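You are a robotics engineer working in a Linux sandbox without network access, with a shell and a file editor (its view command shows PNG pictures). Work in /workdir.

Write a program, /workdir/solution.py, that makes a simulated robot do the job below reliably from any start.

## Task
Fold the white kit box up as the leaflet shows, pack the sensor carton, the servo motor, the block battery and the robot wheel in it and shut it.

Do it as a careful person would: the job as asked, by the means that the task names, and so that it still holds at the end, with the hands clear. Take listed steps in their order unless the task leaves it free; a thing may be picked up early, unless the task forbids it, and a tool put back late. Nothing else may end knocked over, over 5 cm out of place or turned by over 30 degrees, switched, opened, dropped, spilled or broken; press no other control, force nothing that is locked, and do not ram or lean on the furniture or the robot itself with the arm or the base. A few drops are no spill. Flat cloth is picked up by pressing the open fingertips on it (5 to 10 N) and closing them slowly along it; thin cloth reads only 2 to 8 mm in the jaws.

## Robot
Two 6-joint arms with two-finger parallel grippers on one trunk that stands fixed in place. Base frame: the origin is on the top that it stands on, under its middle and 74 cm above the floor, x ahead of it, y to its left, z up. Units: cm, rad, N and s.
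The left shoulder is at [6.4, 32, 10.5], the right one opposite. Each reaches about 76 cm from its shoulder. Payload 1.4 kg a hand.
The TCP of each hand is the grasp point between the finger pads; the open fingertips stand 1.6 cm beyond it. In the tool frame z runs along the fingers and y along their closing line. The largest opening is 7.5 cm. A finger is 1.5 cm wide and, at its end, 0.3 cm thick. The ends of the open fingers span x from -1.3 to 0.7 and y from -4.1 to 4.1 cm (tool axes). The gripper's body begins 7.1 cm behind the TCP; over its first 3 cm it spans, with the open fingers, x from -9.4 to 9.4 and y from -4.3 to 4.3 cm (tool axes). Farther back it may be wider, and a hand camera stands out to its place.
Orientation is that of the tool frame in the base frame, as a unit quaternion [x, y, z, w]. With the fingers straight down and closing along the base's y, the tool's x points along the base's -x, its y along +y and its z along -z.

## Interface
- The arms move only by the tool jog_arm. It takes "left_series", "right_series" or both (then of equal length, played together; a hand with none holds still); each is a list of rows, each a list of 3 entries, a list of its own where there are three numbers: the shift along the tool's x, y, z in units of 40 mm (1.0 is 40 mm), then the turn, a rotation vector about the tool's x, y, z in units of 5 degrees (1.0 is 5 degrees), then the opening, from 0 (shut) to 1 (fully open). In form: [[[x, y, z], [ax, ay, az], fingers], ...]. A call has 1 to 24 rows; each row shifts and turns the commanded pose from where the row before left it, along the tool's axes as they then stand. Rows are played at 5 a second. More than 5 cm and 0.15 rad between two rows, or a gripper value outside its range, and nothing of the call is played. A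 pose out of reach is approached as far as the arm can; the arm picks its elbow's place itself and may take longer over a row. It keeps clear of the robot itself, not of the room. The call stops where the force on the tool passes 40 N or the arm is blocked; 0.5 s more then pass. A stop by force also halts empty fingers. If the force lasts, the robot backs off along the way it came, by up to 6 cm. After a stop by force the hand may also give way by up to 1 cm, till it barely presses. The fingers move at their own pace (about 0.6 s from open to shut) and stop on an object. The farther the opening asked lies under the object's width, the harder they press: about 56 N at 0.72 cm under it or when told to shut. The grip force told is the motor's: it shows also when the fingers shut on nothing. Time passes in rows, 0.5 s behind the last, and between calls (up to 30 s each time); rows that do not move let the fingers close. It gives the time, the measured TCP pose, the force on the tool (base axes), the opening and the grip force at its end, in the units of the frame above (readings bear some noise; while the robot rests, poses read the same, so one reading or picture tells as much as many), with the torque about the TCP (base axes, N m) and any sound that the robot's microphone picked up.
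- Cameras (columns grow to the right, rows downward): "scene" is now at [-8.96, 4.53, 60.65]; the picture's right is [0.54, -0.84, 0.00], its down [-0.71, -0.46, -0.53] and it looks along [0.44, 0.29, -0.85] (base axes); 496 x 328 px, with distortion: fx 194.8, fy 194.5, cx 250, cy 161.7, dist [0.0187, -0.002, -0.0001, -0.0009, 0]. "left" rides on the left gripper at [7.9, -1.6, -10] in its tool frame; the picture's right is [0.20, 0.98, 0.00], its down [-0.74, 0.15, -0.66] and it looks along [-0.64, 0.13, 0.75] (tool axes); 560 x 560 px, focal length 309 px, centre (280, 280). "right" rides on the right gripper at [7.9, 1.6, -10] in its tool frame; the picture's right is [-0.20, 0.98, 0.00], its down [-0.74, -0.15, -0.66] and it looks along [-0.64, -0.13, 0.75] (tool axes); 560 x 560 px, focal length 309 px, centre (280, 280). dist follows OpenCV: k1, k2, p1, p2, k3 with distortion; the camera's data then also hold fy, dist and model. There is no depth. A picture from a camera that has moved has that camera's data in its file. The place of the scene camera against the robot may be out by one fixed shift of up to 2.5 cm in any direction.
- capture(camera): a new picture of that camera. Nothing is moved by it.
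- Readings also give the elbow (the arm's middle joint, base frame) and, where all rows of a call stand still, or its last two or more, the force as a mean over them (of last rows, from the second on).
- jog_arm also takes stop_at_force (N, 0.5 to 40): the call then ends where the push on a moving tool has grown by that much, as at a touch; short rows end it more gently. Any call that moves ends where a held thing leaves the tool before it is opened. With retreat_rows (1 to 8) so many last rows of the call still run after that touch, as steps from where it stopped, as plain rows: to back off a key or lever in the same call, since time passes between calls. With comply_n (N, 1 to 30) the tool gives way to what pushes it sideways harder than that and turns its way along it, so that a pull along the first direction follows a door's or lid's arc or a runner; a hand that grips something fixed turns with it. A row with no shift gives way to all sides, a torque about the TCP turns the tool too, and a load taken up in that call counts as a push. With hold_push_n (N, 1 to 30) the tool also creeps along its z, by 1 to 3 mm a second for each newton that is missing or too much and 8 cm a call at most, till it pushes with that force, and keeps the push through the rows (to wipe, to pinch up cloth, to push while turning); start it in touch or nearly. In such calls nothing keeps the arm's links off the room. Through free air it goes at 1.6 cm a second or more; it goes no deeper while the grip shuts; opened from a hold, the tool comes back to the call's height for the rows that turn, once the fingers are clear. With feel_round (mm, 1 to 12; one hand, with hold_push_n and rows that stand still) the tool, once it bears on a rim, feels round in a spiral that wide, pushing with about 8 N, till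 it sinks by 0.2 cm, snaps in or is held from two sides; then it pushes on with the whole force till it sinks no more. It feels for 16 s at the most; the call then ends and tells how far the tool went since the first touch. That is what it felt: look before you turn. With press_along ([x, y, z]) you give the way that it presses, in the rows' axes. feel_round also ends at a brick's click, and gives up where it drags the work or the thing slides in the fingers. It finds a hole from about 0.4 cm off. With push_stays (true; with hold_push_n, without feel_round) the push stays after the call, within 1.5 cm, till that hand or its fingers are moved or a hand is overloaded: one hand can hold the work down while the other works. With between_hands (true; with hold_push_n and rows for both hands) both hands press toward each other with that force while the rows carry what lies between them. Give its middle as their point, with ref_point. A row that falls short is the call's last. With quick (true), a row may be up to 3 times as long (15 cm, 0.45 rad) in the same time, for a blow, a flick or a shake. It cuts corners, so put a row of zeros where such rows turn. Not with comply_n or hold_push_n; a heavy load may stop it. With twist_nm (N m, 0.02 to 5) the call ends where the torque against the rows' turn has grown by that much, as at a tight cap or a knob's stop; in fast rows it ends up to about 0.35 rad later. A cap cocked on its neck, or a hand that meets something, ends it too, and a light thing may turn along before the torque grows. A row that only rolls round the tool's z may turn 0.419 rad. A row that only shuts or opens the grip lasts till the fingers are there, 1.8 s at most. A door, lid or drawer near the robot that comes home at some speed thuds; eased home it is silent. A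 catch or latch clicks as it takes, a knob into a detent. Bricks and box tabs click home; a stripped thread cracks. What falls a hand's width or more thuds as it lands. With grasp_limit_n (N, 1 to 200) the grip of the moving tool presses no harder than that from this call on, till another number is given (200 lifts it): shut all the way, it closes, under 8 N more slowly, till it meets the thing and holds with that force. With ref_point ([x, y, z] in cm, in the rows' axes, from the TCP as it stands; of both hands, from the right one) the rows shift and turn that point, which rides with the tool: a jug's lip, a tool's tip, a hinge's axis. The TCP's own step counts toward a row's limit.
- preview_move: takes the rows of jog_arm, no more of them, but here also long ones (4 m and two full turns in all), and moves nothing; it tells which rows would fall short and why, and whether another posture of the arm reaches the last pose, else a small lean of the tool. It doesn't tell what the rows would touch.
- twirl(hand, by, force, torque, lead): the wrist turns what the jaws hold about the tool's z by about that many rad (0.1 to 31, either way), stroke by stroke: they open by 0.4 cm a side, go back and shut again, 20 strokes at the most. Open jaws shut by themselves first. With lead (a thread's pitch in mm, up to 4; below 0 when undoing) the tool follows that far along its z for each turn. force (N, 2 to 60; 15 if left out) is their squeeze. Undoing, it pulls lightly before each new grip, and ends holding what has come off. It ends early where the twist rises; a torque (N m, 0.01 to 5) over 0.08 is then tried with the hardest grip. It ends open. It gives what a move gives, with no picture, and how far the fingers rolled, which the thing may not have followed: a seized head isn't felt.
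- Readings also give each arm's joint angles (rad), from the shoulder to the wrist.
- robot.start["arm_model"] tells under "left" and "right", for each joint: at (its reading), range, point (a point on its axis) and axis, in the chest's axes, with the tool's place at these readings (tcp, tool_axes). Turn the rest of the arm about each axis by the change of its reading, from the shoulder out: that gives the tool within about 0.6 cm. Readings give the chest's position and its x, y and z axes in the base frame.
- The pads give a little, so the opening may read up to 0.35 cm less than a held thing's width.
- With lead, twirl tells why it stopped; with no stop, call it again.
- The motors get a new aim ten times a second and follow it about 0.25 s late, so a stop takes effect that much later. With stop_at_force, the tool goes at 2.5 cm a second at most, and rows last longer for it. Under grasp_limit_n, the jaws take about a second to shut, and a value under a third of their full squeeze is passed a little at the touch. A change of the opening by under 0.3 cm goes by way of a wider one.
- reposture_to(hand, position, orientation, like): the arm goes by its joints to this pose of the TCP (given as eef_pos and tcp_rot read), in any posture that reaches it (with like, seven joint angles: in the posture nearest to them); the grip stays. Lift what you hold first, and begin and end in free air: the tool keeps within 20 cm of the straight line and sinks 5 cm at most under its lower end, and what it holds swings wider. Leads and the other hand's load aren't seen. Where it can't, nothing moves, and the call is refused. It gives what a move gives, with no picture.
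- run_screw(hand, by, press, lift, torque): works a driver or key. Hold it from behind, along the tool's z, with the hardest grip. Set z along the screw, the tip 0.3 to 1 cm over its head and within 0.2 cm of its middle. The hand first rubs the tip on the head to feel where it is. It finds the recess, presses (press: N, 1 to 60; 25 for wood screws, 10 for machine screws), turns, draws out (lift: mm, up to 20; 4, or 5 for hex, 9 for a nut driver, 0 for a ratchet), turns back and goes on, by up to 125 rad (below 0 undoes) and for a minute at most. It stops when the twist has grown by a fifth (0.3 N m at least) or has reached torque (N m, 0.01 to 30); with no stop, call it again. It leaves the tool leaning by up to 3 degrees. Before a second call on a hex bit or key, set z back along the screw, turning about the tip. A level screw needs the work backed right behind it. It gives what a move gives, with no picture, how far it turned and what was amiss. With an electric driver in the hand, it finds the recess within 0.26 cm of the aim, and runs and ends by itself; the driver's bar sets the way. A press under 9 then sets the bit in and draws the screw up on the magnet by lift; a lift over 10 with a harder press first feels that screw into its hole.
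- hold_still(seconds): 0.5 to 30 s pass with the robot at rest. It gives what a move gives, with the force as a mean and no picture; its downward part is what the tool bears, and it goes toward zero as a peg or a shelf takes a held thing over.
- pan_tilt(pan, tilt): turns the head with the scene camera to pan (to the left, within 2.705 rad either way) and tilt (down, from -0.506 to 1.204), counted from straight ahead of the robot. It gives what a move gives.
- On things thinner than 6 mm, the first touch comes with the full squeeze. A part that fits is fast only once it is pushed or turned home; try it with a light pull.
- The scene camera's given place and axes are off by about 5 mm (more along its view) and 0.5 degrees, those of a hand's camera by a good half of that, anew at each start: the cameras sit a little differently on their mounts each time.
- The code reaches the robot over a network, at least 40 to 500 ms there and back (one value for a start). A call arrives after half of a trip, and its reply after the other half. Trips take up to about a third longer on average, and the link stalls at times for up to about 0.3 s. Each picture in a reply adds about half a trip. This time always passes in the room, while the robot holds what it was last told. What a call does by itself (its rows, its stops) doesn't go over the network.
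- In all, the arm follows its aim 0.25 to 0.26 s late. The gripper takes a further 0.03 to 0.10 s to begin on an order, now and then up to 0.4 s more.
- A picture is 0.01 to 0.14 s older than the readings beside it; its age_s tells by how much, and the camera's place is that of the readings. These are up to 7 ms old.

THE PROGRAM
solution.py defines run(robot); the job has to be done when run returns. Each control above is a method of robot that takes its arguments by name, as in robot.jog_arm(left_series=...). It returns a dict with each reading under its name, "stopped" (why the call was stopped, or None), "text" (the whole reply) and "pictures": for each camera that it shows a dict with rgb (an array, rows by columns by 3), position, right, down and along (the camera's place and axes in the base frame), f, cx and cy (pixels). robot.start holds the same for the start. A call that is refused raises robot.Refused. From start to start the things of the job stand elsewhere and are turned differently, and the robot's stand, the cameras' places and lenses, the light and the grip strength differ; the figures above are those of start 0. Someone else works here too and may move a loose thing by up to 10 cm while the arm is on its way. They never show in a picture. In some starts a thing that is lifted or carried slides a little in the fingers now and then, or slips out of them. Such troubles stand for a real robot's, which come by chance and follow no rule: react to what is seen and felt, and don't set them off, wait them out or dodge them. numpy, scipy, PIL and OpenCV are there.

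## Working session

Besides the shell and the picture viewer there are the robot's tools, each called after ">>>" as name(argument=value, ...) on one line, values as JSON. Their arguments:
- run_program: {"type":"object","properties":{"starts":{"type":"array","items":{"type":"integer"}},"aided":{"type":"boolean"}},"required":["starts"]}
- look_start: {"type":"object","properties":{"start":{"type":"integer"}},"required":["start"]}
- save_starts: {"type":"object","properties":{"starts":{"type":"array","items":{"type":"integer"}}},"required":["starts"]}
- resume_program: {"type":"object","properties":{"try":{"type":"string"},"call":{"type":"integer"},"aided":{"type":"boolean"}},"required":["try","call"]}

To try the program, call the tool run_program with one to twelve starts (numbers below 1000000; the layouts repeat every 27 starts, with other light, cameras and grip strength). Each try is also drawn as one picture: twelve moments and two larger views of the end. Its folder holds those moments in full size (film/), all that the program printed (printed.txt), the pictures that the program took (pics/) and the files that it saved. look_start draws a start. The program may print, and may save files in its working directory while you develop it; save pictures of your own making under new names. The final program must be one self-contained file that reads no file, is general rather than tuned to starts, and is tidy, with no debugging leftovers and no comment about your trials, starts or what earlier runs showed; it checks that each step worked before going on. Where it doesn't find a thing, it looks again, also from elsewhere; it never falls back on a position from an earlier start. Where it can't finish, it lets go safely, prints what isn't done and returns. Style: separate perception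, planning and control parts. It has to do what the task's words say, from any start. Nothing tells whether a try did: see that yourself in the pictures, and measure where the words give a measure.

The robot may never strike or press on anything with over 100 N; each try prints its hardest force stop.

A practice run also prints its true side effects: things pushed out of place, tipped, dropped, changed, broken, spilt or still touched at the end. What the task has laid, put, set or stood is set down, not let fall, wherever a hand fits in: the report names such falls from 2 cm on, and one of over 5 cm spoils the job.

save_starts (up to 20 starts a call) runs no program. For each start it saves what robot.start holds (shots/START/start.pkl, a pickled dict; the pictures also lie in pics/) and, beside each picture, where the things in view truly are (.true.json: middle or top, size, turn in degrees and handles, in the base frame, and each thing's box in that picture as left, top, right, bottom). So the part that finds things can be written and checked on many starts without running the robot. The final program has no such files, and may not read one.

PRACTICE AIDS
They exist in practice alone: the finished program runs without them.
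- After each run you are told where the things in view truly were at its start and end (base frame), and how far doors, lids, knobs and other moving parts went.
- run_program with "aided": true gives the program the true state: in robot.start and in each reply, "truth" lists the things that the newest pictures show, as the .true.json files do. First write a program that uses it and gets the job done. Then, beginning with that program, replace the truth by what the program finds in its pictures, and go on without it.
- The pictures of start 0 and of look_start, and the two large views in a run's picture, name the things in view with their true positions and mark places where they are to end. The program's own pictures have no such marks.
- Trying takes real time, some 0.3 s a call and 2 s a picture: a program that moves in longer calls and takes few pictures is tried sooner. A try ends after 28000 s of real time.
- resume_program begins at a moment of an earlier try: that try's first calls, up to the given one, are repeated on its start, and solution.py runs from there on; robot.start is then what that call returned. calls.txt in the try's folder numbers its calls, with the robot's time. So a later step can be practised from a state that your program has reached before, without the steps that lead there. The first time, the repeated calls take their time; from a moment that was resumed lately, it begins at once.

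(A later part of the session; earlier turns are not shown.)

View /workdir/view/m.png

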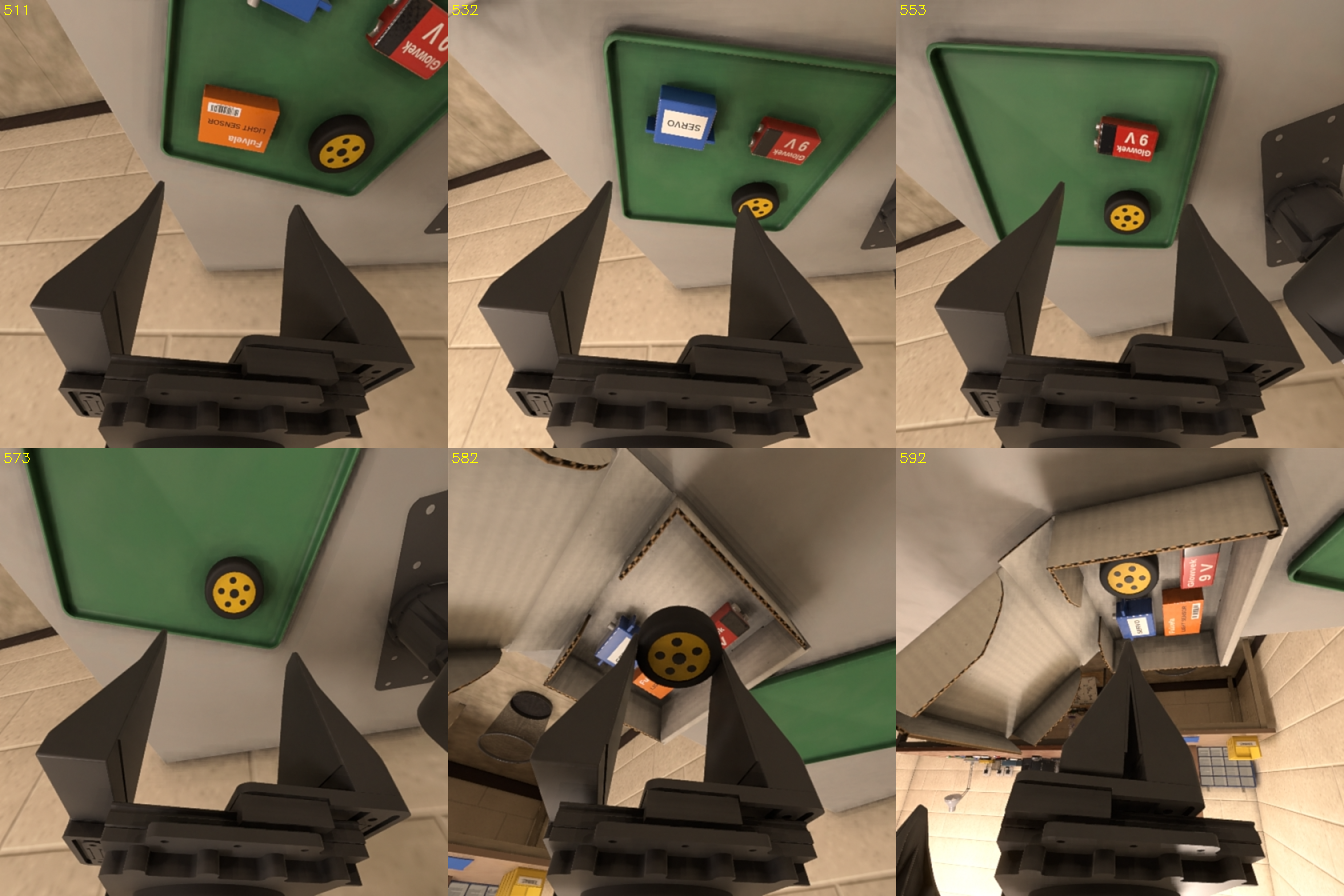

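```bash
cd /workdir; python3 - <<'E'
import sys; sys.path.insert(0,'/workdir/tools')
from scan import *
log,st=load('043_start5'); ims=[]
for i,n in ((511,'sensor carton'),(532,'servo motor'),(553,'block battery'),(573,'robot wheel')):
    r=log[i][2]; t=[t for t in r['truth'] if t['name']==n][0]; print(t)
    E=estimate_at(st,i); rd=[x[2] for x in log[:i] if 'left_eef_pos' in x[2]][-1]
    q=inverse('left',np.array(rd['left_eef_pos']),Rotation.from_quat(rd['left_tcp_rot']).as_matrix())[0]
    v=View(r['pictures']['left']); E.correct(v,'left',q); R=turn(Z,np.radians(t['yaw']))
    g=np.arange(-4,4,.025); P=np.stack([*np.meshgrid(g,-g),0*np.outer(g,g)+t['size'][2]/2],-1)@R.T+t['centre']
    px=v.project(P).astype(np.float32); im=cv2.remap(v.rgb,px[...,0],px[...,1],cv2.INTER_CUBIC)[...,::-1].copy()
    for a in range(0,320,40): im[a,::4]=255; im[::4,a]=255
    ims.append(im); print(((v.position-t['centre'])@R).round(1))
mont(ims,'view/m.png',4,1)
E
```

```text
{'name': 'sensor carton', 'centre': [30.9, 19.0, 1.3], 'size': [5.4, 3.6, 1.8], 'yaw': -21.0, 'tilt': 0, 'foot_top_z': [0.4, 2.2]}
[  1.8 -10.6  16.9]
{'name': 'servo motor', 'centre': [27.2, 11.1, 1.4], 'size': [5.4, 4.1, 2.0], 'yaw': -30.0, 'tilt': 0, 'foot_top_z': [0.4, 2.4]}
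[  1.8 -10.6  16.8]
{'name': 'block battery', 'centre': [20.1, 15.4, 1.3], 'size': [4.6, 2.6, 1.7], 'yaw': -33.0, 'tilt': 0, 'foot_top_z': [0.4, 2.1]}
[ 1.8 -7.9 19.6]
{'name': 'robot wheel', 'centre': [22.9, 22.6, 1.3], 'size': [4.8, 4.8, 1.8], 'yaw': -25.0, 'tilt': 0, 'foot_top_z': [0.4, 2.2]}
[ 2.  -7.8 19.5]
```

View /workdir/view/m.png

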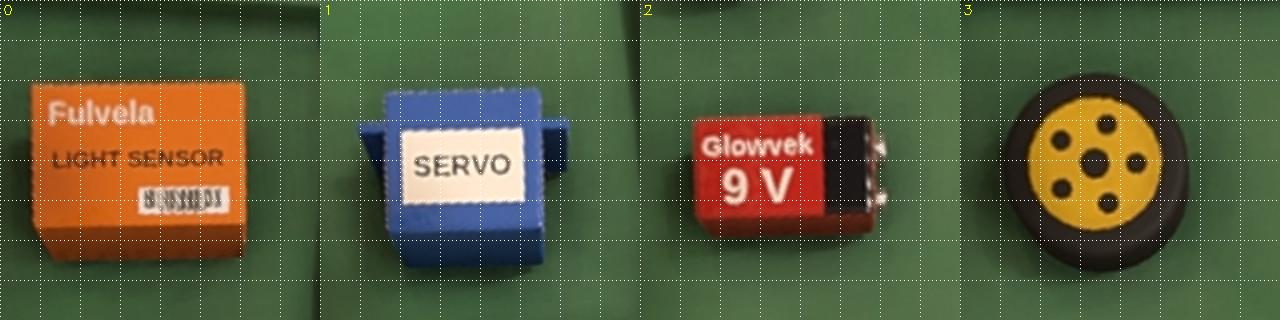

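```bash
cd /workdir; cat > src/b_zscene.py <<'E'


# ------------------------------------------------------------------------------------------------------
# The table and what stands on it, as the head camera shows them
# ------------------------------------------------------------------------------------------------------

TABLE_HEIGHT = 74
MAST = np.linspace((0, 0, 0), (-16, 0, 52), 30), np.r_[4.5, 4.5, [2.0] * 28]
TRAY_SIZE, TRAY_FLOOR = np.array([20, 19.5, 1.2]), 0.4
LEAFLET = np.array([(9.65, -21, 0), (9.65, 21, 0), (0, 21, 26.5), (0, -21, 26.5), (-9.65, -21, 0), (-9.65, 21, 0)])
HUES = {'sensor carton': (23, 11), 'servo motor': (220, 30), 'block battery': (358, 13), 'robot wheel': (48, 12), 'tray': (130, 45)}


def look_up(view, image, points):
    """An image's values where these points show; NaN where they do not."""
    local = (points - view.position) @ view.axes
    pixels = view.pixels(local)
    i = np.clip(pixels + 0.5, 0, view.size - 1).astype(int)
    values = image[i[..., 1], i[..., 0]]
    values[~view.sees(pixels) | (local[..., 2] < 3)] = np.nan
    return values


def log_colours(view, blur):
    return cv2.GaussianBlur(np.log(view.rgb.astype(np.float32) + 8), (0, 0), blur)


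def coloured(view, name):
    """Where a picture has the colour of this thing, with the cast of the light taken out."""
    rgb = cv2.GaussianBlur(view.rgb.astype(np.float32), (0, 0), 0.6) + 3
    plain = rgb[(rgb[..., 1] < 1.1 * rgb[..., 0]) & (rgb[..., 1] > 45) & (rgb[..., 0] < 250)]
    cast = plain / plain[:, 1:2]
    cast = np.median(cast[cast[:, 2] >= np.percentile(cast[:, 2], 60)], 0)
    hue, saturation, value = cv2.split(cv2.cvtColor((rgb / cast).astype(np.float32), cv2.COLOR_RGB2HSV))
    middle, reach = HUES[name]
    return (abs((hue - middle + 180) % 360 - 180) < reach) & (saturation > (0.25 if name == 'tray' else 0.5)) & (value > 28) & (view.hidden == 0)


def ground_grid(x, y, step):
    return np.stack(np.meshgrid(np.arange(*x, step), np.arange(*y, step), [0.0], indexing='ij'), -1)[:, :, 0]


def table_edges(views):
    """The four edges of the table, each as a, b, c with a x + b y + c the distance inside it."""
    grid = ground_grid((-110, 111), (-110, 111), 1.0)
    layers = np.ma.masked_invalid([look_up(view, log_colours(view, 1.0), grid) for view in views])
    top = np.ma.median(layers @ np.array([[1, 1], [0, -2], [-1, 1]]) if False else layers[..., [0, 0]] - layers[..., [2, 1]], 0)
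    under_robot = (abs(grid[..., 0] - 8) < 12) & (abs(grid[..., 1]) < 34)
    tint = top[..., 0][under_robot].compressed()
    grey = np.ma.median(top[under_robot & (top[..., 0] < np.percentile(tint, 50)).filled(False)], 0)
    gain = np.clip(1.6 - np.linalg.norm((top - grey).filled(0), axis=-1) / 0.07, -0.6, 1) * ~top.mask[..., 0]

    def best_sides(degrees):
        sums = cv2.integral(cv2.warpAffine(gain, cv2.getRotationMatrix2D((110, 110), -degrees, 1), gain.shape))
        sides = np.array([100, 125, 90, 130])
        for k in [0, 1, 2, 3] * 3:
            tried = np.tile(sides, (105, 1))
            tried[:, k] = 114 + np.arange(105) if k % 2 else 106 - np.arange(105)
            totals = sums[tried[:, 1], tried[:, 3]] - sums[tried[:, 0], tried[:, 3]] - sums[tried[:, 1], tried[:, 2]] + sums[tried[:, 0], tried[:, 2]]
            sides = tried[totals.argmax()]
        return totals.max(), degrees, sides - 110.5

    _, degrees, sides = max(map(best_sides, np.arange(-45.0, 45.0)), key=lambda found: found[0])
    return np.array([np.r_[sign * level(degrees + quarter)[:2], -sign * side] for sign, quarter, side in zip((1, -1, 1, -1), (0, 0, 90, 90), sides)])


def beyond(edge, edges, views):
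    """Whether a 'wall', a 'bench' or the 'floor' lies beyond an edge of the table, told by parallax."""
    grid = ground_grid((-120, 121), (-120, 121), 1.0).reshape(-1, 3)
    inside = grid[:, :2] @ edges[:, :2].T + edges[:, 2]
    strip = grid[(abs(grid[:, :2] @ edge[:2] + edge[2] + 19) < 15) & (np.sort(inside, 1)[:, 1] > 5)]
    details = [(log_colours(view, 1.5) - log_colours(view, 5)).mean(2) for view in views]
    planes = {'wall': [(np.r_[edge[:2], 0], edge[2] + gap) for gap in (-2, 1, 4)], 'bench': [(Z, 0), (Z, -4)], 'floor': [(Z, TABLE_HEIGHT)]}

    def agreement(normal, offset):
        pairs = []
        for a, b in itertools.permutations(range(len(views)), 2):
            eye = views[a].position
            points = eye - (strip - eye) * ((eye @ normal + offset) / ((strip - eye) @ normal))[:, None]
            pairs.append([look_up(views[a], details[a], strip), look_up(views[b], details[b], points)])
        pairs = np.tanh(np.hstack(pairs) / 0.02)
        pairs = pairs[:, np.isfinite(pairs).all(0)]
        return np.corrcoef(pairs)[0, 1] if pairs.shape[1] > 500 else 0

    scores = {kind: max(agreement(*plane) for plane in options) for kind, options in planes.items()}
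    beyond.scores = scores
    return max(scores, key=scores.get)


def outline(corners, spacing):
    """Points round a flat convex polygon, and the ways out of it."""
    rows = []
    for a, b in zip(corners, np.roll(corners, -1, 0)):
        n, along = max(round(np.linalg.norm(b - a) / spacing), 1), unit(b - a)
        out = a - corners.mean(0)
        rows += [(a + (b - a) * (k + 0.5) / n, unit(out - along * (out @ along))) for k in range(n)]
    return np.swapaxes(rows, 0, 1)


def silhouette(angles, eye):
    """Points round the box where, seen from the eye, the table shows beside it, and the ways out there."""
    placed = fold(angles)
    points, ways = np.hstack([outline(PANELS[name].outline @ R[:, :2].T + t + CARD / 2 * R[:, 2], 2.5) for name, (R, t) in placed.items()])
    normals = np.vstack([[R[:, 2]] * outline(PANELS[name].outline, 2.5).shape[1] for name, (R, _) in placed.items()])
    ray = unit(points - eye)
    along = np.cross(normals, ways)
    across = unit(np.cross(ray, along))
    ways = np.where(abs(normals[:, 2:]) > 0.9, ways, across * np.sign((across * ways).sum(1))[:, None])
    behind = [eye + (points + gap * ways - eye) * 1.6 for gap in (-0.8, 0.4, 1.2)]
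    keep = covered(behind[0], eye, placed) & ~covered(behind[1], eye, placed) & ~covered(behind[2], eye, placed)
    return points[keep], ways[keep]


def match_outline(views, images, points, ways, poses):
    """The pose (x, y, heading), near one of these, at which the images fall most clearly across an outline; and how clearly, up to 1."""
    rng = np.random.default_rng(0)

    def scores(poses, gap, stride):
        pairs = np.array([points - gap * ways, points + gap * ways])[:, None, ::stride]
        placed = pairs @ np.swapaxes(turn(Z, poses[:, 2]), 1, 2) + (poses * [1, 1, 0])[:, None]
        falls = np.tanh([np.subtract(*look_up(view, image, placed)) for view, image in zip(views, images)])
        seen = np.isfinite(falls).sum(0)
        return (np.nansum(falls, 0) / np.maximum(seen, 1)).mean(1)

    stride = max(len(points) // 30, 1)
    poses = poses[np.argsort(-np.concatenate([scores(chunk, 2.0, stride) for chunk in np.array_split(poses, len(poses) // 1000 + 1)]))]
    for keep, gap, spread in ((60, 1.5, 1.0), (20, 1.0, 0.6), (6, 0.7, 0.3), (2, 0.6, 0.15)):
        tried = poses[:keep, None] + rng.normal(0, spread, (keep, 40, 3)) * [1, 1, 0.06] * (np.arange(40) > 0)[:, None]
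        values = scores(tried.reshape(-1, 3), gap, 1).reshape(keep, -1)
        order = np.argsort(-values.max(1))
        poses = tried[order, values.argmax(1)[order]]
    return poses[0], values.max()


def poses_on(edges, x, y, headings, margin, step=2.5):
    places = ground_grid(x, y, step).reshape(-1, 3)
    places = places[(places[:, :2] @ edges[:, :2].T + edges[:, 2]).min(1) > margin]
    return (places[:, None] + np.outer(np.radians(headings), Z)).reshape(-1, 3)


def brightness(views):
    return [log_colours(view, 1.0).mean(2) / 0.15 for view in views]


def find_box(views, angles, edges, near=None):
    """The box's pose and how clearly it shows: anywhere before the robot, or near a pose where it was."""
    if near is None:
        poses, eye = poses_on(edges, (2, 50), (-45, 46), np.arange(0, 360, 7.5), 0), 60 * Z
    else:
        poses = poses_on(edges, near[0] + np.array([-15, 16]), near[1] + np.array([-15, 16]), np.degrees(near[2]) + np.arange(-48, 49, 6), -5, 2.0)
        eye = (views[0].position - near * [1, 1, 0]) @ turn(Z, near[2])
    return match_outline(views, brightness(views), *silhouette(angles, eye), poses)


def find_leaflet(views, edges):
    """The corners of the leaflet, which stands like a tent, and how clearly it shows."""
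    points, ways = outline(LEAFLET[:4], 4.0)
    ways[points[:, 2] == 0] = X
    poses = poses_on(edges, (-70, 90), (-90, 90), np.arange(0, 360, 7.5), 3, 3.0)
    poses = poses[(turn(Z, poses[:, 2])[:, :2, 0] * unit(poses[:, :2])).sum(1) < -0.2]
    pose, clarity = match_outline(views, brightness(views), points, ways, poses)
    return LEAFLET @ turn(Z, pose[2]).T + pose * [1, 1, 0], clarity


def block(size, middle=(0, 0)):
    return np.array(list(itertools.product((-0.5, 0.5), (-0.5, 0.5), (0, 1)))) * size + [*middle, 0]


def find_tray(views, edges):
    """The tray's pose and how clearly it shows."""
    images = [cv2.GaussianBlur(3 * coloured(view, 'tray').astype(np.float32), (0, 0), 1.0) for view in views]
    return match_outline(views, images, *outline(block(TRAY_SIZE)[[1, 3, 7, 5]], 2.5), poses_on(edges, (-30, 80), (-95, 95), np.arange(0, 90, 10), 5))


# ------------------------------------------------------------------------------------------------------
# The parts
# ------------------------------------------------------------------------------------------------------

# What has the part's colour, as convex bodies in the part's own frame.
LOOKS = {'sensor carton': [block((5.4, 3.6, 1.8))], 'servo motor': [block((3.95, 3.5, 2), (0, -0.3)), block((5.3, 0.3, 2), (0, 0.55))],
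         'block battery': [block((3.25, 2.55, 1.7), (-0.6, 0))], 'robot wheel': [np.array([1.65 * level(a) + 1.8 * Z for a in range(0, 360, 20)])]}


def spot_part(views, name, edges, near=None):
    """Roughly where a part's colour shows on the table, or None; with a place `near`, not far from there."""
    grid = ground_grid((-30, 80), (-95, 95), 0.5) if near is None else ground_grid((-16, 16), (-16, 16), 0.5) + near * [1, 1, 0]
    layers = [look_up(view, cv2.dilate(coloured(view, name).astype(np.float32), np.ones((2, 2))), grid + 2 * Z) for view in views]
    share = np.nansum(layers, 0) / np.maximum(np.isfinite(layers).sum(0), 1) * ((grid[..., :2] @ edges[:, :2].T + edges[:, 2]).min(-1) > 3)
    share = cv2.GaussianBlur(share, (0, 0), 2.5) - cv2.GaussianBlur(share, (0, 0), 8)
    return grid.reshape(-1, 3)[share.argmax()] if share.max() > 0.12 else None


def fit_part(view, name, near):
    """The place and the yaw of a part that stands near this place, and the share of its picture that this explains."""
    colour = cv2.morphologyEx(coloured(view, name).astype(np.uint8), cv2.MORPH_OPEN, np.ones((2, 2)))
    around = view.project(near + block((9, 9, 2)))
    low, high = np.clip([around.min(0), around.max(0)], 0, view.size).astype(int)
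    crop = np.s_[low[1]:high[1], low[0]:high[0]]
    if not colour[crop].any():
        return near, 0.0, 0.0
    seen, shown = cv2.morphologyEx(colour[crop], cv2.MORPH_CLOSE, np.ones((5, 5))), view.hidden[crop] == 0
    cv2.drawContours(seen, cv2.findContours(seen, cv2.RETR_EXTERNAL, cv2.CHAIN_APPROX_SIMPLE)[0], -1, 1, -1)

    def overlap(pose):
        drawn = np.zeros_like(seen)
        for body in LOOKS[name]:
            pixels = view.project(body @ turn(Z, pose[2]).T + [*pose[:2], near[2]]) - low
            cv2.fillConvexPoly(drawn, cv2.convexHull((16 * pixels).astype(np.int32)), 1, shift=4)
        return (drawn & seen).sum() / max(((drawn & shown) | seen).sum(), 0.7 * drawn.sum(), 1)

    def climb(pose):
        for size in (0.6, 0.6, 0.3, 0.3, 0.15, 0.15, 0.07, 0.04):
            for step in np.diag([size, size, size / 2]):
                pose = max((pose, pose + step, pose - step), key=overlap)
        return pose

    pose = max((climb(np.r_[near[:2], yaw]) for yaw in np.arange(0, 6.2, np.pi / 4)), key=overlap)
    place, axes = np.r_[pose[:2], near[2]], turn(Z, pose[2])
    if name == 'block battery':
        ends = [np.nanmean(np.r_[look_up(view, log_colours(view, 1.0).max(2), place + np.array([(u, -0.5, 1.7), (u, 0.5, 1.7)]) @ axes.T), 4]) for u in (1.6, -2.8)]
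        if ends[1] < ends[0]:
            return place - 1.2 * axes[:, 0], pose[2] + np.pi, overlap(pose)
    return place, pose[2], overlap(pose)
E
python3 - <<'E'
import sys; sys.path.insert(0,'/workdir/tools')
from ed import *
sub('src/b_zscene.py',"layers @ np.array([[1, 1], [0, -2], [-1, 1]]) if False else ","")
s=open('src/c_shapes.py').read(); a=s.index('def level('); b=s.index('def hanging(')
lv=s[a:b]; open('src/c_shapes.py','w').write(s[:a]+s[b:]); sub('src/a_geometry.py','def skew(',lv+'def skew(')
E
cat > /tmp/t1.py <<'E'
import sys; sys.path.insert(0,'/workdir/tools')
from scan import *
def one(run):
    V,T=scans(run); o=run[-2:]+' '
    for v in V: v.hide_balls(*MAST)
    t=time.time(); ed=table_edges(V); o+='%.0f %s '%(np.degrees(np.arctan2(ed[0,1],ed[0,0])),ed[:,2].astype(int))
    for e in ed: k=beyond(e,ed,V); s=sorted(beyond.scores.values()); o+='%s%d/%d '%(k[0],100*s[2],100*s[1])
    def df(p,n,off=0,m=360):
        t=T.get(n)
        return '?' if not t else '%+.1f%+.1f%+.0f'%(*(p[:2]-t['centre'][:2]),(np.degrees(p[2])-t['yaw']+off+m/2)%m-m/2)
    t1=time.time(); p,c=find_box(V,{},ed); o+='| B %s %.2f'%(df(p,'white kit box',90),c)
    t2=time.time(); L,c=find_leaflet(V,ed); d=L[1]-L[0]; o+=' L %s %.2f'%(df(np.r_[L.mean(0)[:2],np.arctan2(d[1],d[0])],'kit box leaflet',0,180),c)
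    t3=time.time(); p,c=find_tray(V,ed); o+=' T %s %.2f |'%(df(p,'kit tray',0,90),c)
    for n in PARTS:
        p=spot_part(V,n,ed); o+=' -' if p is None else ' ?' if n not in T else ' %.1f'%np.hypot(*(p[:2]-T[n]['centre'][:2]))
    return o+(' t%.0f %.0f %.0f %.0f'%(t1-t,t2-t1,t3-t2,time.time()-t3) if run==RUNS[0] else '')
import multiprocessing as mp
print('\n'.join(mp.Pool(2).map(one,RUNS)))
E
time python3 /tmp/t1.py
```

```text
27 0 [39 40 38 84] w60/14 f69/13 b84/16 w76/52 | B -0.8+0.4+1 0.90 L -5.8+0.9-0 0.50 T -1.6-0.3+2 0.55 | 14.3 3.7 2.8 - t3 8 3 4
28 0 [37 40 38 82] w29/11 f67/12 b65/9 w72/50 | B -0.2-1.0-1 0.60 L ? 0.47 T -0.5-2.4+2 0.67 | 2.3 4.1 2.3 1.9
29 0 [43 34 43 78] w63/35 f82/6 b86/17 w88/65 | B -0.7+0.3+0 0.84 L ? 0.53 T -1.2-1.4-1 0.87 | 1.9 2.7 1.9 1.5
34 0 [  7 105  79  43] f63/24 b19/17 w55/32 b63/18 | B -0.8-0.2-0 0.83 L -0.8-0.7-1 0.56 T -1.5+0.9-2 0.89 | 2.1 3.3 2.3 1.2
35 0 [38 40 38 84] w57/23 f83/8 b87/13 w91/69 | B -0.6+0.6+0 0.85 L ? 0.29 T -1.3-0.1-1 0.90 | 1.4 2.3 1.6 0.8
36 -45 [43 35 63 57] w46/0 f49/9 b77/27 w75/56 | B -0.7+0.3-0 0.77 L ? 0.58 T -1.7+0.1+0 0.78 | 1.4 2.7 1.7 1.7
38 0 [  6 107  80  44] f45/29 w15/11 w62/56 b42/11 | B +0.0+0.3+0 0.78 L +0.2+0.3-1 0.52 T -0.3-0.0+2 0.79 | 0.4 2.5 0.4 0.4
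40 0 [37 40 48 73] w47/25 f73/3 b82/19 w84/58 | B +0.2-0.1+0 0.76 L ? 0.50 T -0.6-1.0+1 0.59 | 10.0 - 2.2 0.6
42 0 [38 40 38 83] w64/22 f76/12 b82/14 w86/62 | B -0.9+0.1+1 0.87 L ? 0.34 T -1.6-1.0+0 0.91 | 2.3 2.8 2.4 1.6
46 0 [  5 107  78  44] f73/31 w36/36 w53/42 b62/7 | B +0.2+0.3+1 0.85 L +0.5+0.2+1 0.56 T +0.6+1.1+0 0.86 | 1.6 2.7 1.5 1.1
48 0 [28 50 78 43] w33/3 f79/2 b85/44 w84/12 | B -0.3-0.3+1 0.70 L ? 0.55 T -0.9-0.9-1 0.87 | 1.5 2.5 1.2 0.9
52 -45 [39 40 69 53] w78/34 f61/4 b59/4 w75/68 | B -0.2-0.1+1 0.60 L ? 0.42 T -1.2-0.0-1 0.65 | 1.8 2.9 2.0 1.1
t3 0 [39 41 78 44] w22/-3 f65/4 b64/22 w41/12 | B -0.0+0.6+0 0.78 L ? 0.50 T -1.0+0.9+1 0.93 | 3.0 2.5 1.2 1.0
t4 0 [29 49 78 42] w36/10 f66/12 b80/21 w73/26 | B -0.7-0.4-0 0.75 L ? 0.47 T -1.5-0.9-2 0.79 | 1.9 3.3 3.1 1.3
t5 0 [38 40 73 49] w59/35 f67/3 b68/24 w73/38 | B -0.1+0.6+1 0.72 L ? 0.51 T -0.9+0.3-0 0.73 | 2.2 2.7 1.6 0.8
t6 0 [32 45 72 48] w56/25 f71/4 b78/27 w71/26 | B +0.4+0.8+1 0.86 L ? 0.47 T -0.8+0.4+0 0.81 | 1.2 2.0 0.9 0.7
10 0 [34 45 72 49] w42/20 f43/6 b42/16 w25/19 | B -0.5+0.0-1 0.62 L ? 0.46 T -0.6-0.2+2 0.77 | 1.2 1.9 1.0 0.3
12 0 [38 40 78 43] w44/14 f73/7 b86/38 w67/19 | B -0.4-0.8-1 0.88 L ? 0.45 T -0.5-1.1-1 0.88 | 1.8 3.0 2.1 0.8
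22 0 [38 40 78 43] w42/17 f74/8 b87/38 w66/18 | B -0.5-0.3-0 0.85 L ? 0.52 T -0.7-0.7-0 0.89 | 1.3 2.3 2.1 0.5
23 0 [38 40 78 44] w38/19 f62/5 b70/24 w51/15 | B -0.3+0.7-0 0.85 L ? 0.55 T -0.8+0.4-0 0.87 | 0.5 2.2 0.5 0.6
real	3m5.637s
user	5m32.308s
sys	0m8.743s
```

```bash
cd /workdir; cat > /tmp/t2.py <<'E'
import sys; sys.path.insert(0,'/workdir/tools')
from scan import *
import warnings; warnings.simplefilter('ignore')
xs=np.arange(110,-60,-.6); ys=np.arange(100,-100,-.6); P=np.stack([*np.meshgrid(xs,ys,indexing='ij'),np.zeros((len(xs),len(ys)))],-1)
def px(p): return np.c_[(100-p[:,1])/.6,(110-p[:,0])/.6].astype(np.int32)
def one(run):
    V,T=scans(run)
    for v in V: v.hide_balls(*MAST)
    im=np.nan_to_num(np.nanmedian([look_up(v,v.rgb.astype(np.float32),P) for v in V],0)).astype(np.uint8)[...,::-1].copy()
    ed=table_edges(V); L,c=find_leaflet(V,ed)
    for e in ed:
        c0=-e[2]*e[:2]; d=np.array([-e[1],e[0]])*200; a,b=px(np.array([c0-d,c0+d])); cv2.line(im,tuple(map(int,a)),tuple(map(int,b)),(0,255,255),1)
    cv2.polylines(im,[px(L[[0,1,5,4]])],True,(0,0,255),1); cv2.polylines(im,[px(L[[0,1]])],False,(255,0,0),1)
    return im
import multiprocessing as mp
mont(mp.Pool(2).map(one,[RUNS[i] for i in (0,1,3,4,5,8,9,10,11,7,13,16)]),'view/m.png',4)
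E
time python3 /tmp/t2.py
```

```text
real	0m28.324s
user	0m50.228s
sys	0m1.209s
```

View /workdir/view/m.png

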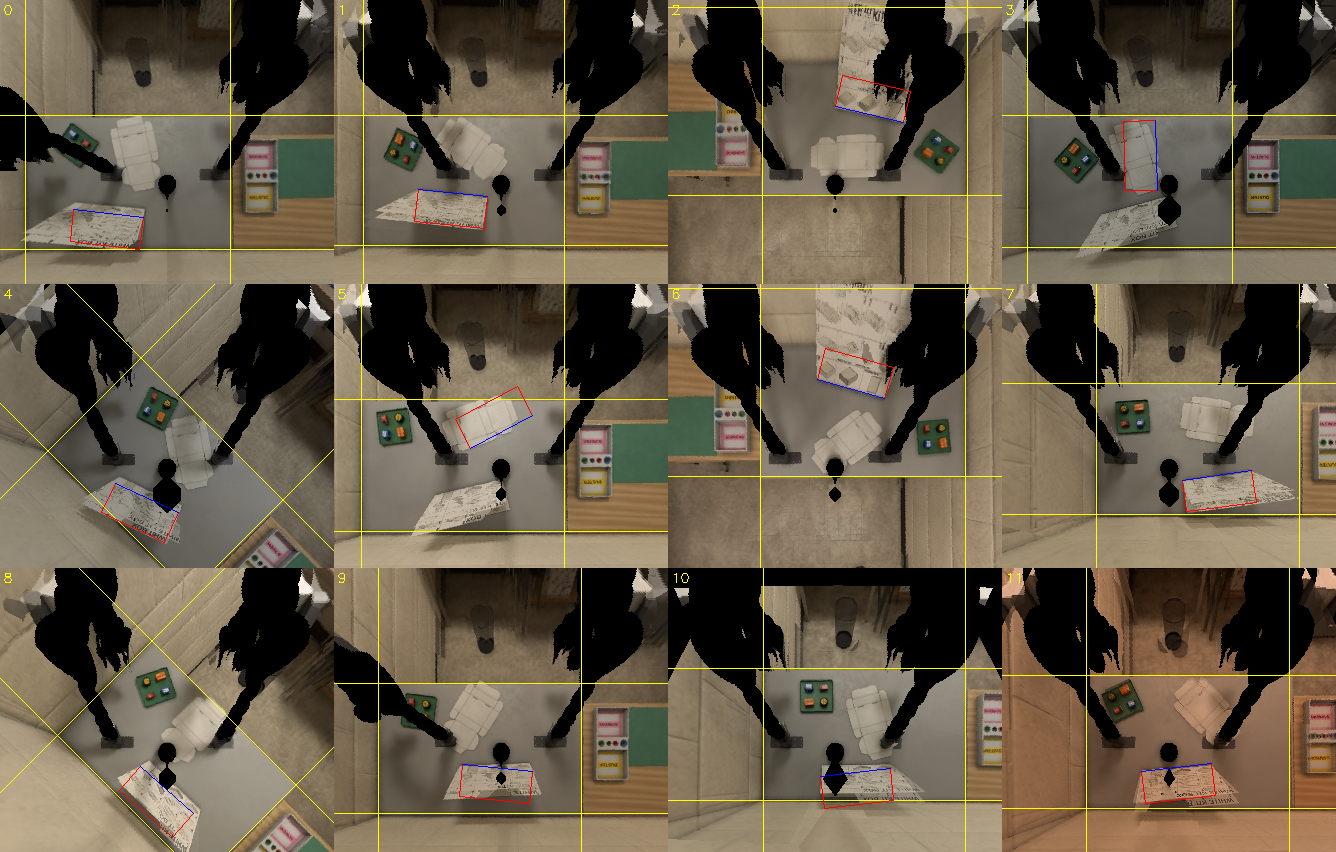

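```bash
cd /workdir; python3 - <<'E'
import sys; sys.path.insert(0,'/workdir/tools')
from ed import *
f='src/b_zscene.py'
cut(f,"    top = np.ma.median(","    def best_sides","""    top = np.ma.median(layers @ np.array([[1, 1, 1 / 3], [0, -1, 1 / 3], [-1, 0, 1 / 3]]) if False else np.ma.dot(layers, np.array([[1, 1, 0], [0, -1, 1], [-1, 0, 0]]), strict=True), 0)
    under_robot = top[(abs(grid[..., 0] - 8) < 12) & (abs(grid[..., 1]) < 34) & ~top.mask[..., 0]].data
    offset = (top - np.median(under_robot[under_robot[:, 0] < np.median(under_robot[:, 0])], 0)).filled(0)
    gain = np.clip(1.6 - np.linalg.norm(offset[..., :2], axis=-1) / 0.07, -0.6, offset[..., 2] < 0.3) * ~top.mask[..., 0]

""")
cut(f,"    layers = np.ma.masked_invalid","    under_robot","""    red_blue_green = np.array([[1, 1, 0], [0, -1, 1], [-1, 0, 0]])  # two tints and the brightness
    top = np.ma.median(np.ma.masked_invalid([look_up(view, log_colours(view, 1.0), grid) @ red_blue_green for view in views]), 0)
""")
sub(f,"red_blue_green = np.array([[1, 1, 0], [0, -1, 1], [-1, 0, 0]])  # two tints and the brightness","tints_and_brightness = np.array([[1, 1, 0], [0, -1, 1], [-1, 0, 0]])")
sub(f,"@ red_blue_green","@ tints_and_brightness")
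sub(f,"""    beyond.scores = scores
    return max(scores, key=scores.get)""","""    scores['wall'] = max(scores['wall'] + 0.1, 0.3)
    return max(scores, key=scores.get)""")
sub(f,"""    ways[points[:, 2] == 0] = X
""","""    foot = points[points[:, 2] == 0]
    points, ways = np.vstack([points[len(foot):], foot, foot + Y]), np.vstack([ways[len(foot):], [X] * 2 * len(foot)])
""")
sub(f,"sum(1) < -0.2]","sum(1) < 0.2]")
sub('/tmp/t2.py',"L,c=find_leaflet(V,ed)","""p,_=find_box(V,{},ed)
    for v in V: v.hide(np.vstack([q.outline for q in PANELS.values()])@turn(Z,p[2])[:,:2].T+p*[1,1,0])
    L,c=find_leaflet(V,ed); print(run[-2:],ed[:,2].astype(int),L.mean(0)[:2].round(),T.get('kit box leaflet',{}).get('centre'),round(c,2),end='; ')""")
sub('/tmp/t2.py',"mont(mp.Pool(2).map(one,[RUNS[i] for i in (0,1,3,4,5,8,9,10,11,7,13,16)]),'view/m.png',4)","[one(RUNS[i]) for i in (0,3,4,5,6,8,9,11,16)]")
E
python3 /tmp/t2.py; cat > tools/fits.py <<'E'
# replays the recorded looks: errors of the hinges that were in doubt
import sys; sys.path.insert(0,'/workdir/tools')
from lib import *
import os
def cases():
    if os.path.exists('/tmp/cases.pkl'): return pickle.load(open('/tmp/cases.pkl','rb'))
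    out=[]
    for run in sorted(glob.glob('/workdir/runs/04[013]_*')+glob.glob('/workdir/runs/04[5-9]_*')+glob.glob('/workdir/runs/05*')):
        if not os.path.exists(run+'/states.pkl'): continue
        log,st=load(run.split('/')[-1])
        for i,hand,before,T in st.get('looks',[]):
            E=pickle.loads(before); r=log[i][2]
            if max(E['angle_spread'].values())<2.9: continue
            rd=[x[2] for x in log[:i] if 'left_eef_pos' in x[2]][-1]; now={t['name'].replace('white kit box ',''):t for t in r.get('truth',[])}
            out.append(dict(id=(run[-11:].split('/')[-1],i),hand=hand,E=E,pic=r['pictures'][hand],rd={k:v for k,v in rd.items() if k not in('pictures','truth')},T=dict(T),fresh={k for k,v in TRUE.items() if v in now}))
    pickle.dump(out,open('/tmp/cases.pkl','wb')); return out
def setup(c):
    E=Estimate(); vars(E).update(copy.deepcopy(c['E'])); rd=c['rd']; hand=c['hand']; v=View(c['pic'])
    q={h:inverse(h,np.array(rd[h+'_eef_pos']),Rotation.from_quat(rd[h+'_tcp_rot']).as_matrix())[0] for h in HANDS}
    E.correct(v,hand,q[hand]); hide_own_hand(v,*E.true_pose(hand,q[hand]),rd[hand+'_gripper_width']); v.hide_balls(*arm_balls(OTHER[hand],q[OTHER[hand]],rd[OTHER[hand]+'_gripper_width']))
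    return E,v,hand,q[hand]
def one(k):
    c=C[k]; E,v,hand,q=setup(c); wide=[n for n in HINGES if E.angle_spread[n]>2.9]; A0=dict(E.angles); t=time.time(); ok=E.fit_box(v,hand,q)
    return k,ok,[(n,A0[n],E.angles[n],E.angle_spread[n],c['T'][n]) for n in wide if n in c['fresh']],time.time()-t
if __name__=='__main__':
    C=cases(); import multiprocessing as mp
    R=mp.Pool(2).map(one,range(len(C))); print(len(R),'fails',[k for k,ok,_,_ in R if not ok],'t %.2f'%np.mean([r[3] for r in R]))
    G=collections.defaultdict(list)
    for k,ok,rows,_ in R:
        for n,a0,a,s,t in rows:
            if ok: G[SHORT[n].rstrip('+-')].append((k,a0,a,s,t))
    for n,g in G.items():
        g=np.array(g); e=g[:,2]-g[:,4]; bad=g[abs(e)>np.maximum(5,2.5*g[:,3])]
        print('%-3s n%d med%+.1f mad%.1f unsure%d bad%d:'%(n,len(g),np.median(e),np.median(abs(e)),(g[:,3]>3).sum(),len(bad)),' '.join('#%d %.0f>%.0f(%.0f)'%(k,a0,a,t) for k,a0,a,s,t in bad[:7]))
E
rm -f /tmp/cases.pkl; time python3 tools/fits.py
```

```text
27 [39 40 38 84] [-23.  34.] [-21.9, 35.2, 13.3] 0.62; 34 [  7 105  79  43] [ 51. -23.] [51.4, -22.1, 13.3] 0.65; 35 [38 40 38 84] [-22.  18.] None 0.52; 36 [43 35 63 57] [-27.  16.] None 0.44; 38 [  6 107  80  44] [ 53. -17.] [52.6, -17.5, 13.3] 0.63; 42 [38 39 38 83] [-21.  16.] None 0.54; 46 [  5 107  78  44] [ 56. -12.] [56.0, -12.5, 13.3] 0.65; 52 [39 40 69 53] [-27.   2.] None 0.46; 10 [34 45 72 49] [-19.  -6.] None 0.57; 431 fails [89, 103, 113, 114, 119, 120, 121, 122, 123, 124, 125, 126, 127, 128, 129, 130, 131, 132, 133, 134, 135, 136, 137, 138, 139, 140, 141, 142, 143, 144, 145, 146, 147, 148, 149, 150, 151, 152, 153, 202, 203, 204, 205, 206, 207, 247, 248, 249, 250, 251, 252, 253, 254, 255, 256, 257, 258, 259, 283, 309, 369, 372, 375, 377, 382, 384, 397, 402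, 405, 422, 429] t 0.71
S   n178 med+0.5 mad0.8 unsure6 bad16: #9 83>70(77) #12 79>65(70) #41 85>48(84) #46 88>97(84) #72 83>101(72) #73 84>94(71) #78 87>73(85)
WT  n102 med+2.0 mad2.6 unsure84 bad7: #216 30>38(0) #281 30>24(2) #287 7>7(31) #363 90>90(79) #392 30>23(2) #394 30>26(4) #396 30>25(4)
IW  n113 med-2.3 mad2.9 unsure97 bad11: #117 65>56(74) #208 65>52(82) #213 90>103(90) #214 65>73(92) #216 65>60(92) #281 65>54(74) #285 65>58(76)
fe  n23 med+0.7 mad1.0 unsure0 bad4: #73 84>81(90) #104 84>98(90) #310 89>98(89) #355 84>94(14)
be  n20 med+0.0 mad0.5 unsure0 bad2: #57 84>101(89) #357 84>103(90)
FW  n33 med-0.1 mad0.9 unsure0 bad2: #208 55>103(14) #321 55>78(52)
W   n24 med+0.5 mad1.2 unsure2 bad1: #364 21>16(0)
FL  n17 med-0.9 mad1.3 unsure1 bad2: #419 102>81(39) #420 102>75(103)
BW  n21 med+0.3 mad0.3 unsure0 bad2: #380 20>32(0) #424 20>37(15)
LID n6 med+0.0 mad0.6 unsure0 bad1: #424 1>5(-1)
real	2m54.999s
user	4m53.598s
sys	0m14.779s
```

```bash
cd /workdir; python3 - <<'E'
import sys; sys.path.insert(0,'/workdir/tools')
from ed import *
sub('src/b_zscene.py',"* ~top.mask[..., 0]\n\n    def best","* ~top.mask[..., 0] - 0.15\n\n    def best")
from fits import *
from mont import mont
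C=cases(); ims=[]
for k in (41,72,355,208,419,424):
    E,v,hand,q=setup(C[k]); L=cv2.GaussianBlur(np.log(v.rgb.astype(np.float32)+8),(0,0),.9)
    K=np.ones((11,11),np.uint8); dip=cv2.morphologyEx(L[...,2],cv2.MORPH_BLACKHAT,K); tint=cv2.morphologyEx(cv2.GaussianBlur(L[...,0]-L[...,2],(0,0),.8),cv2.MORPH_TOPHAT,K)
    b=np.clip(np.minimum(dip/.35,tint/.15),0,1)*(v.hidden==0)
    ims+=[v.rgb[:380,:,::-1].copy(),np.repeat((b[:380,:,None]*255).astype(np.uint8),3,2)]
mont(ims,'view/m.png',4,.62)
E
```

```text
(no output)
```

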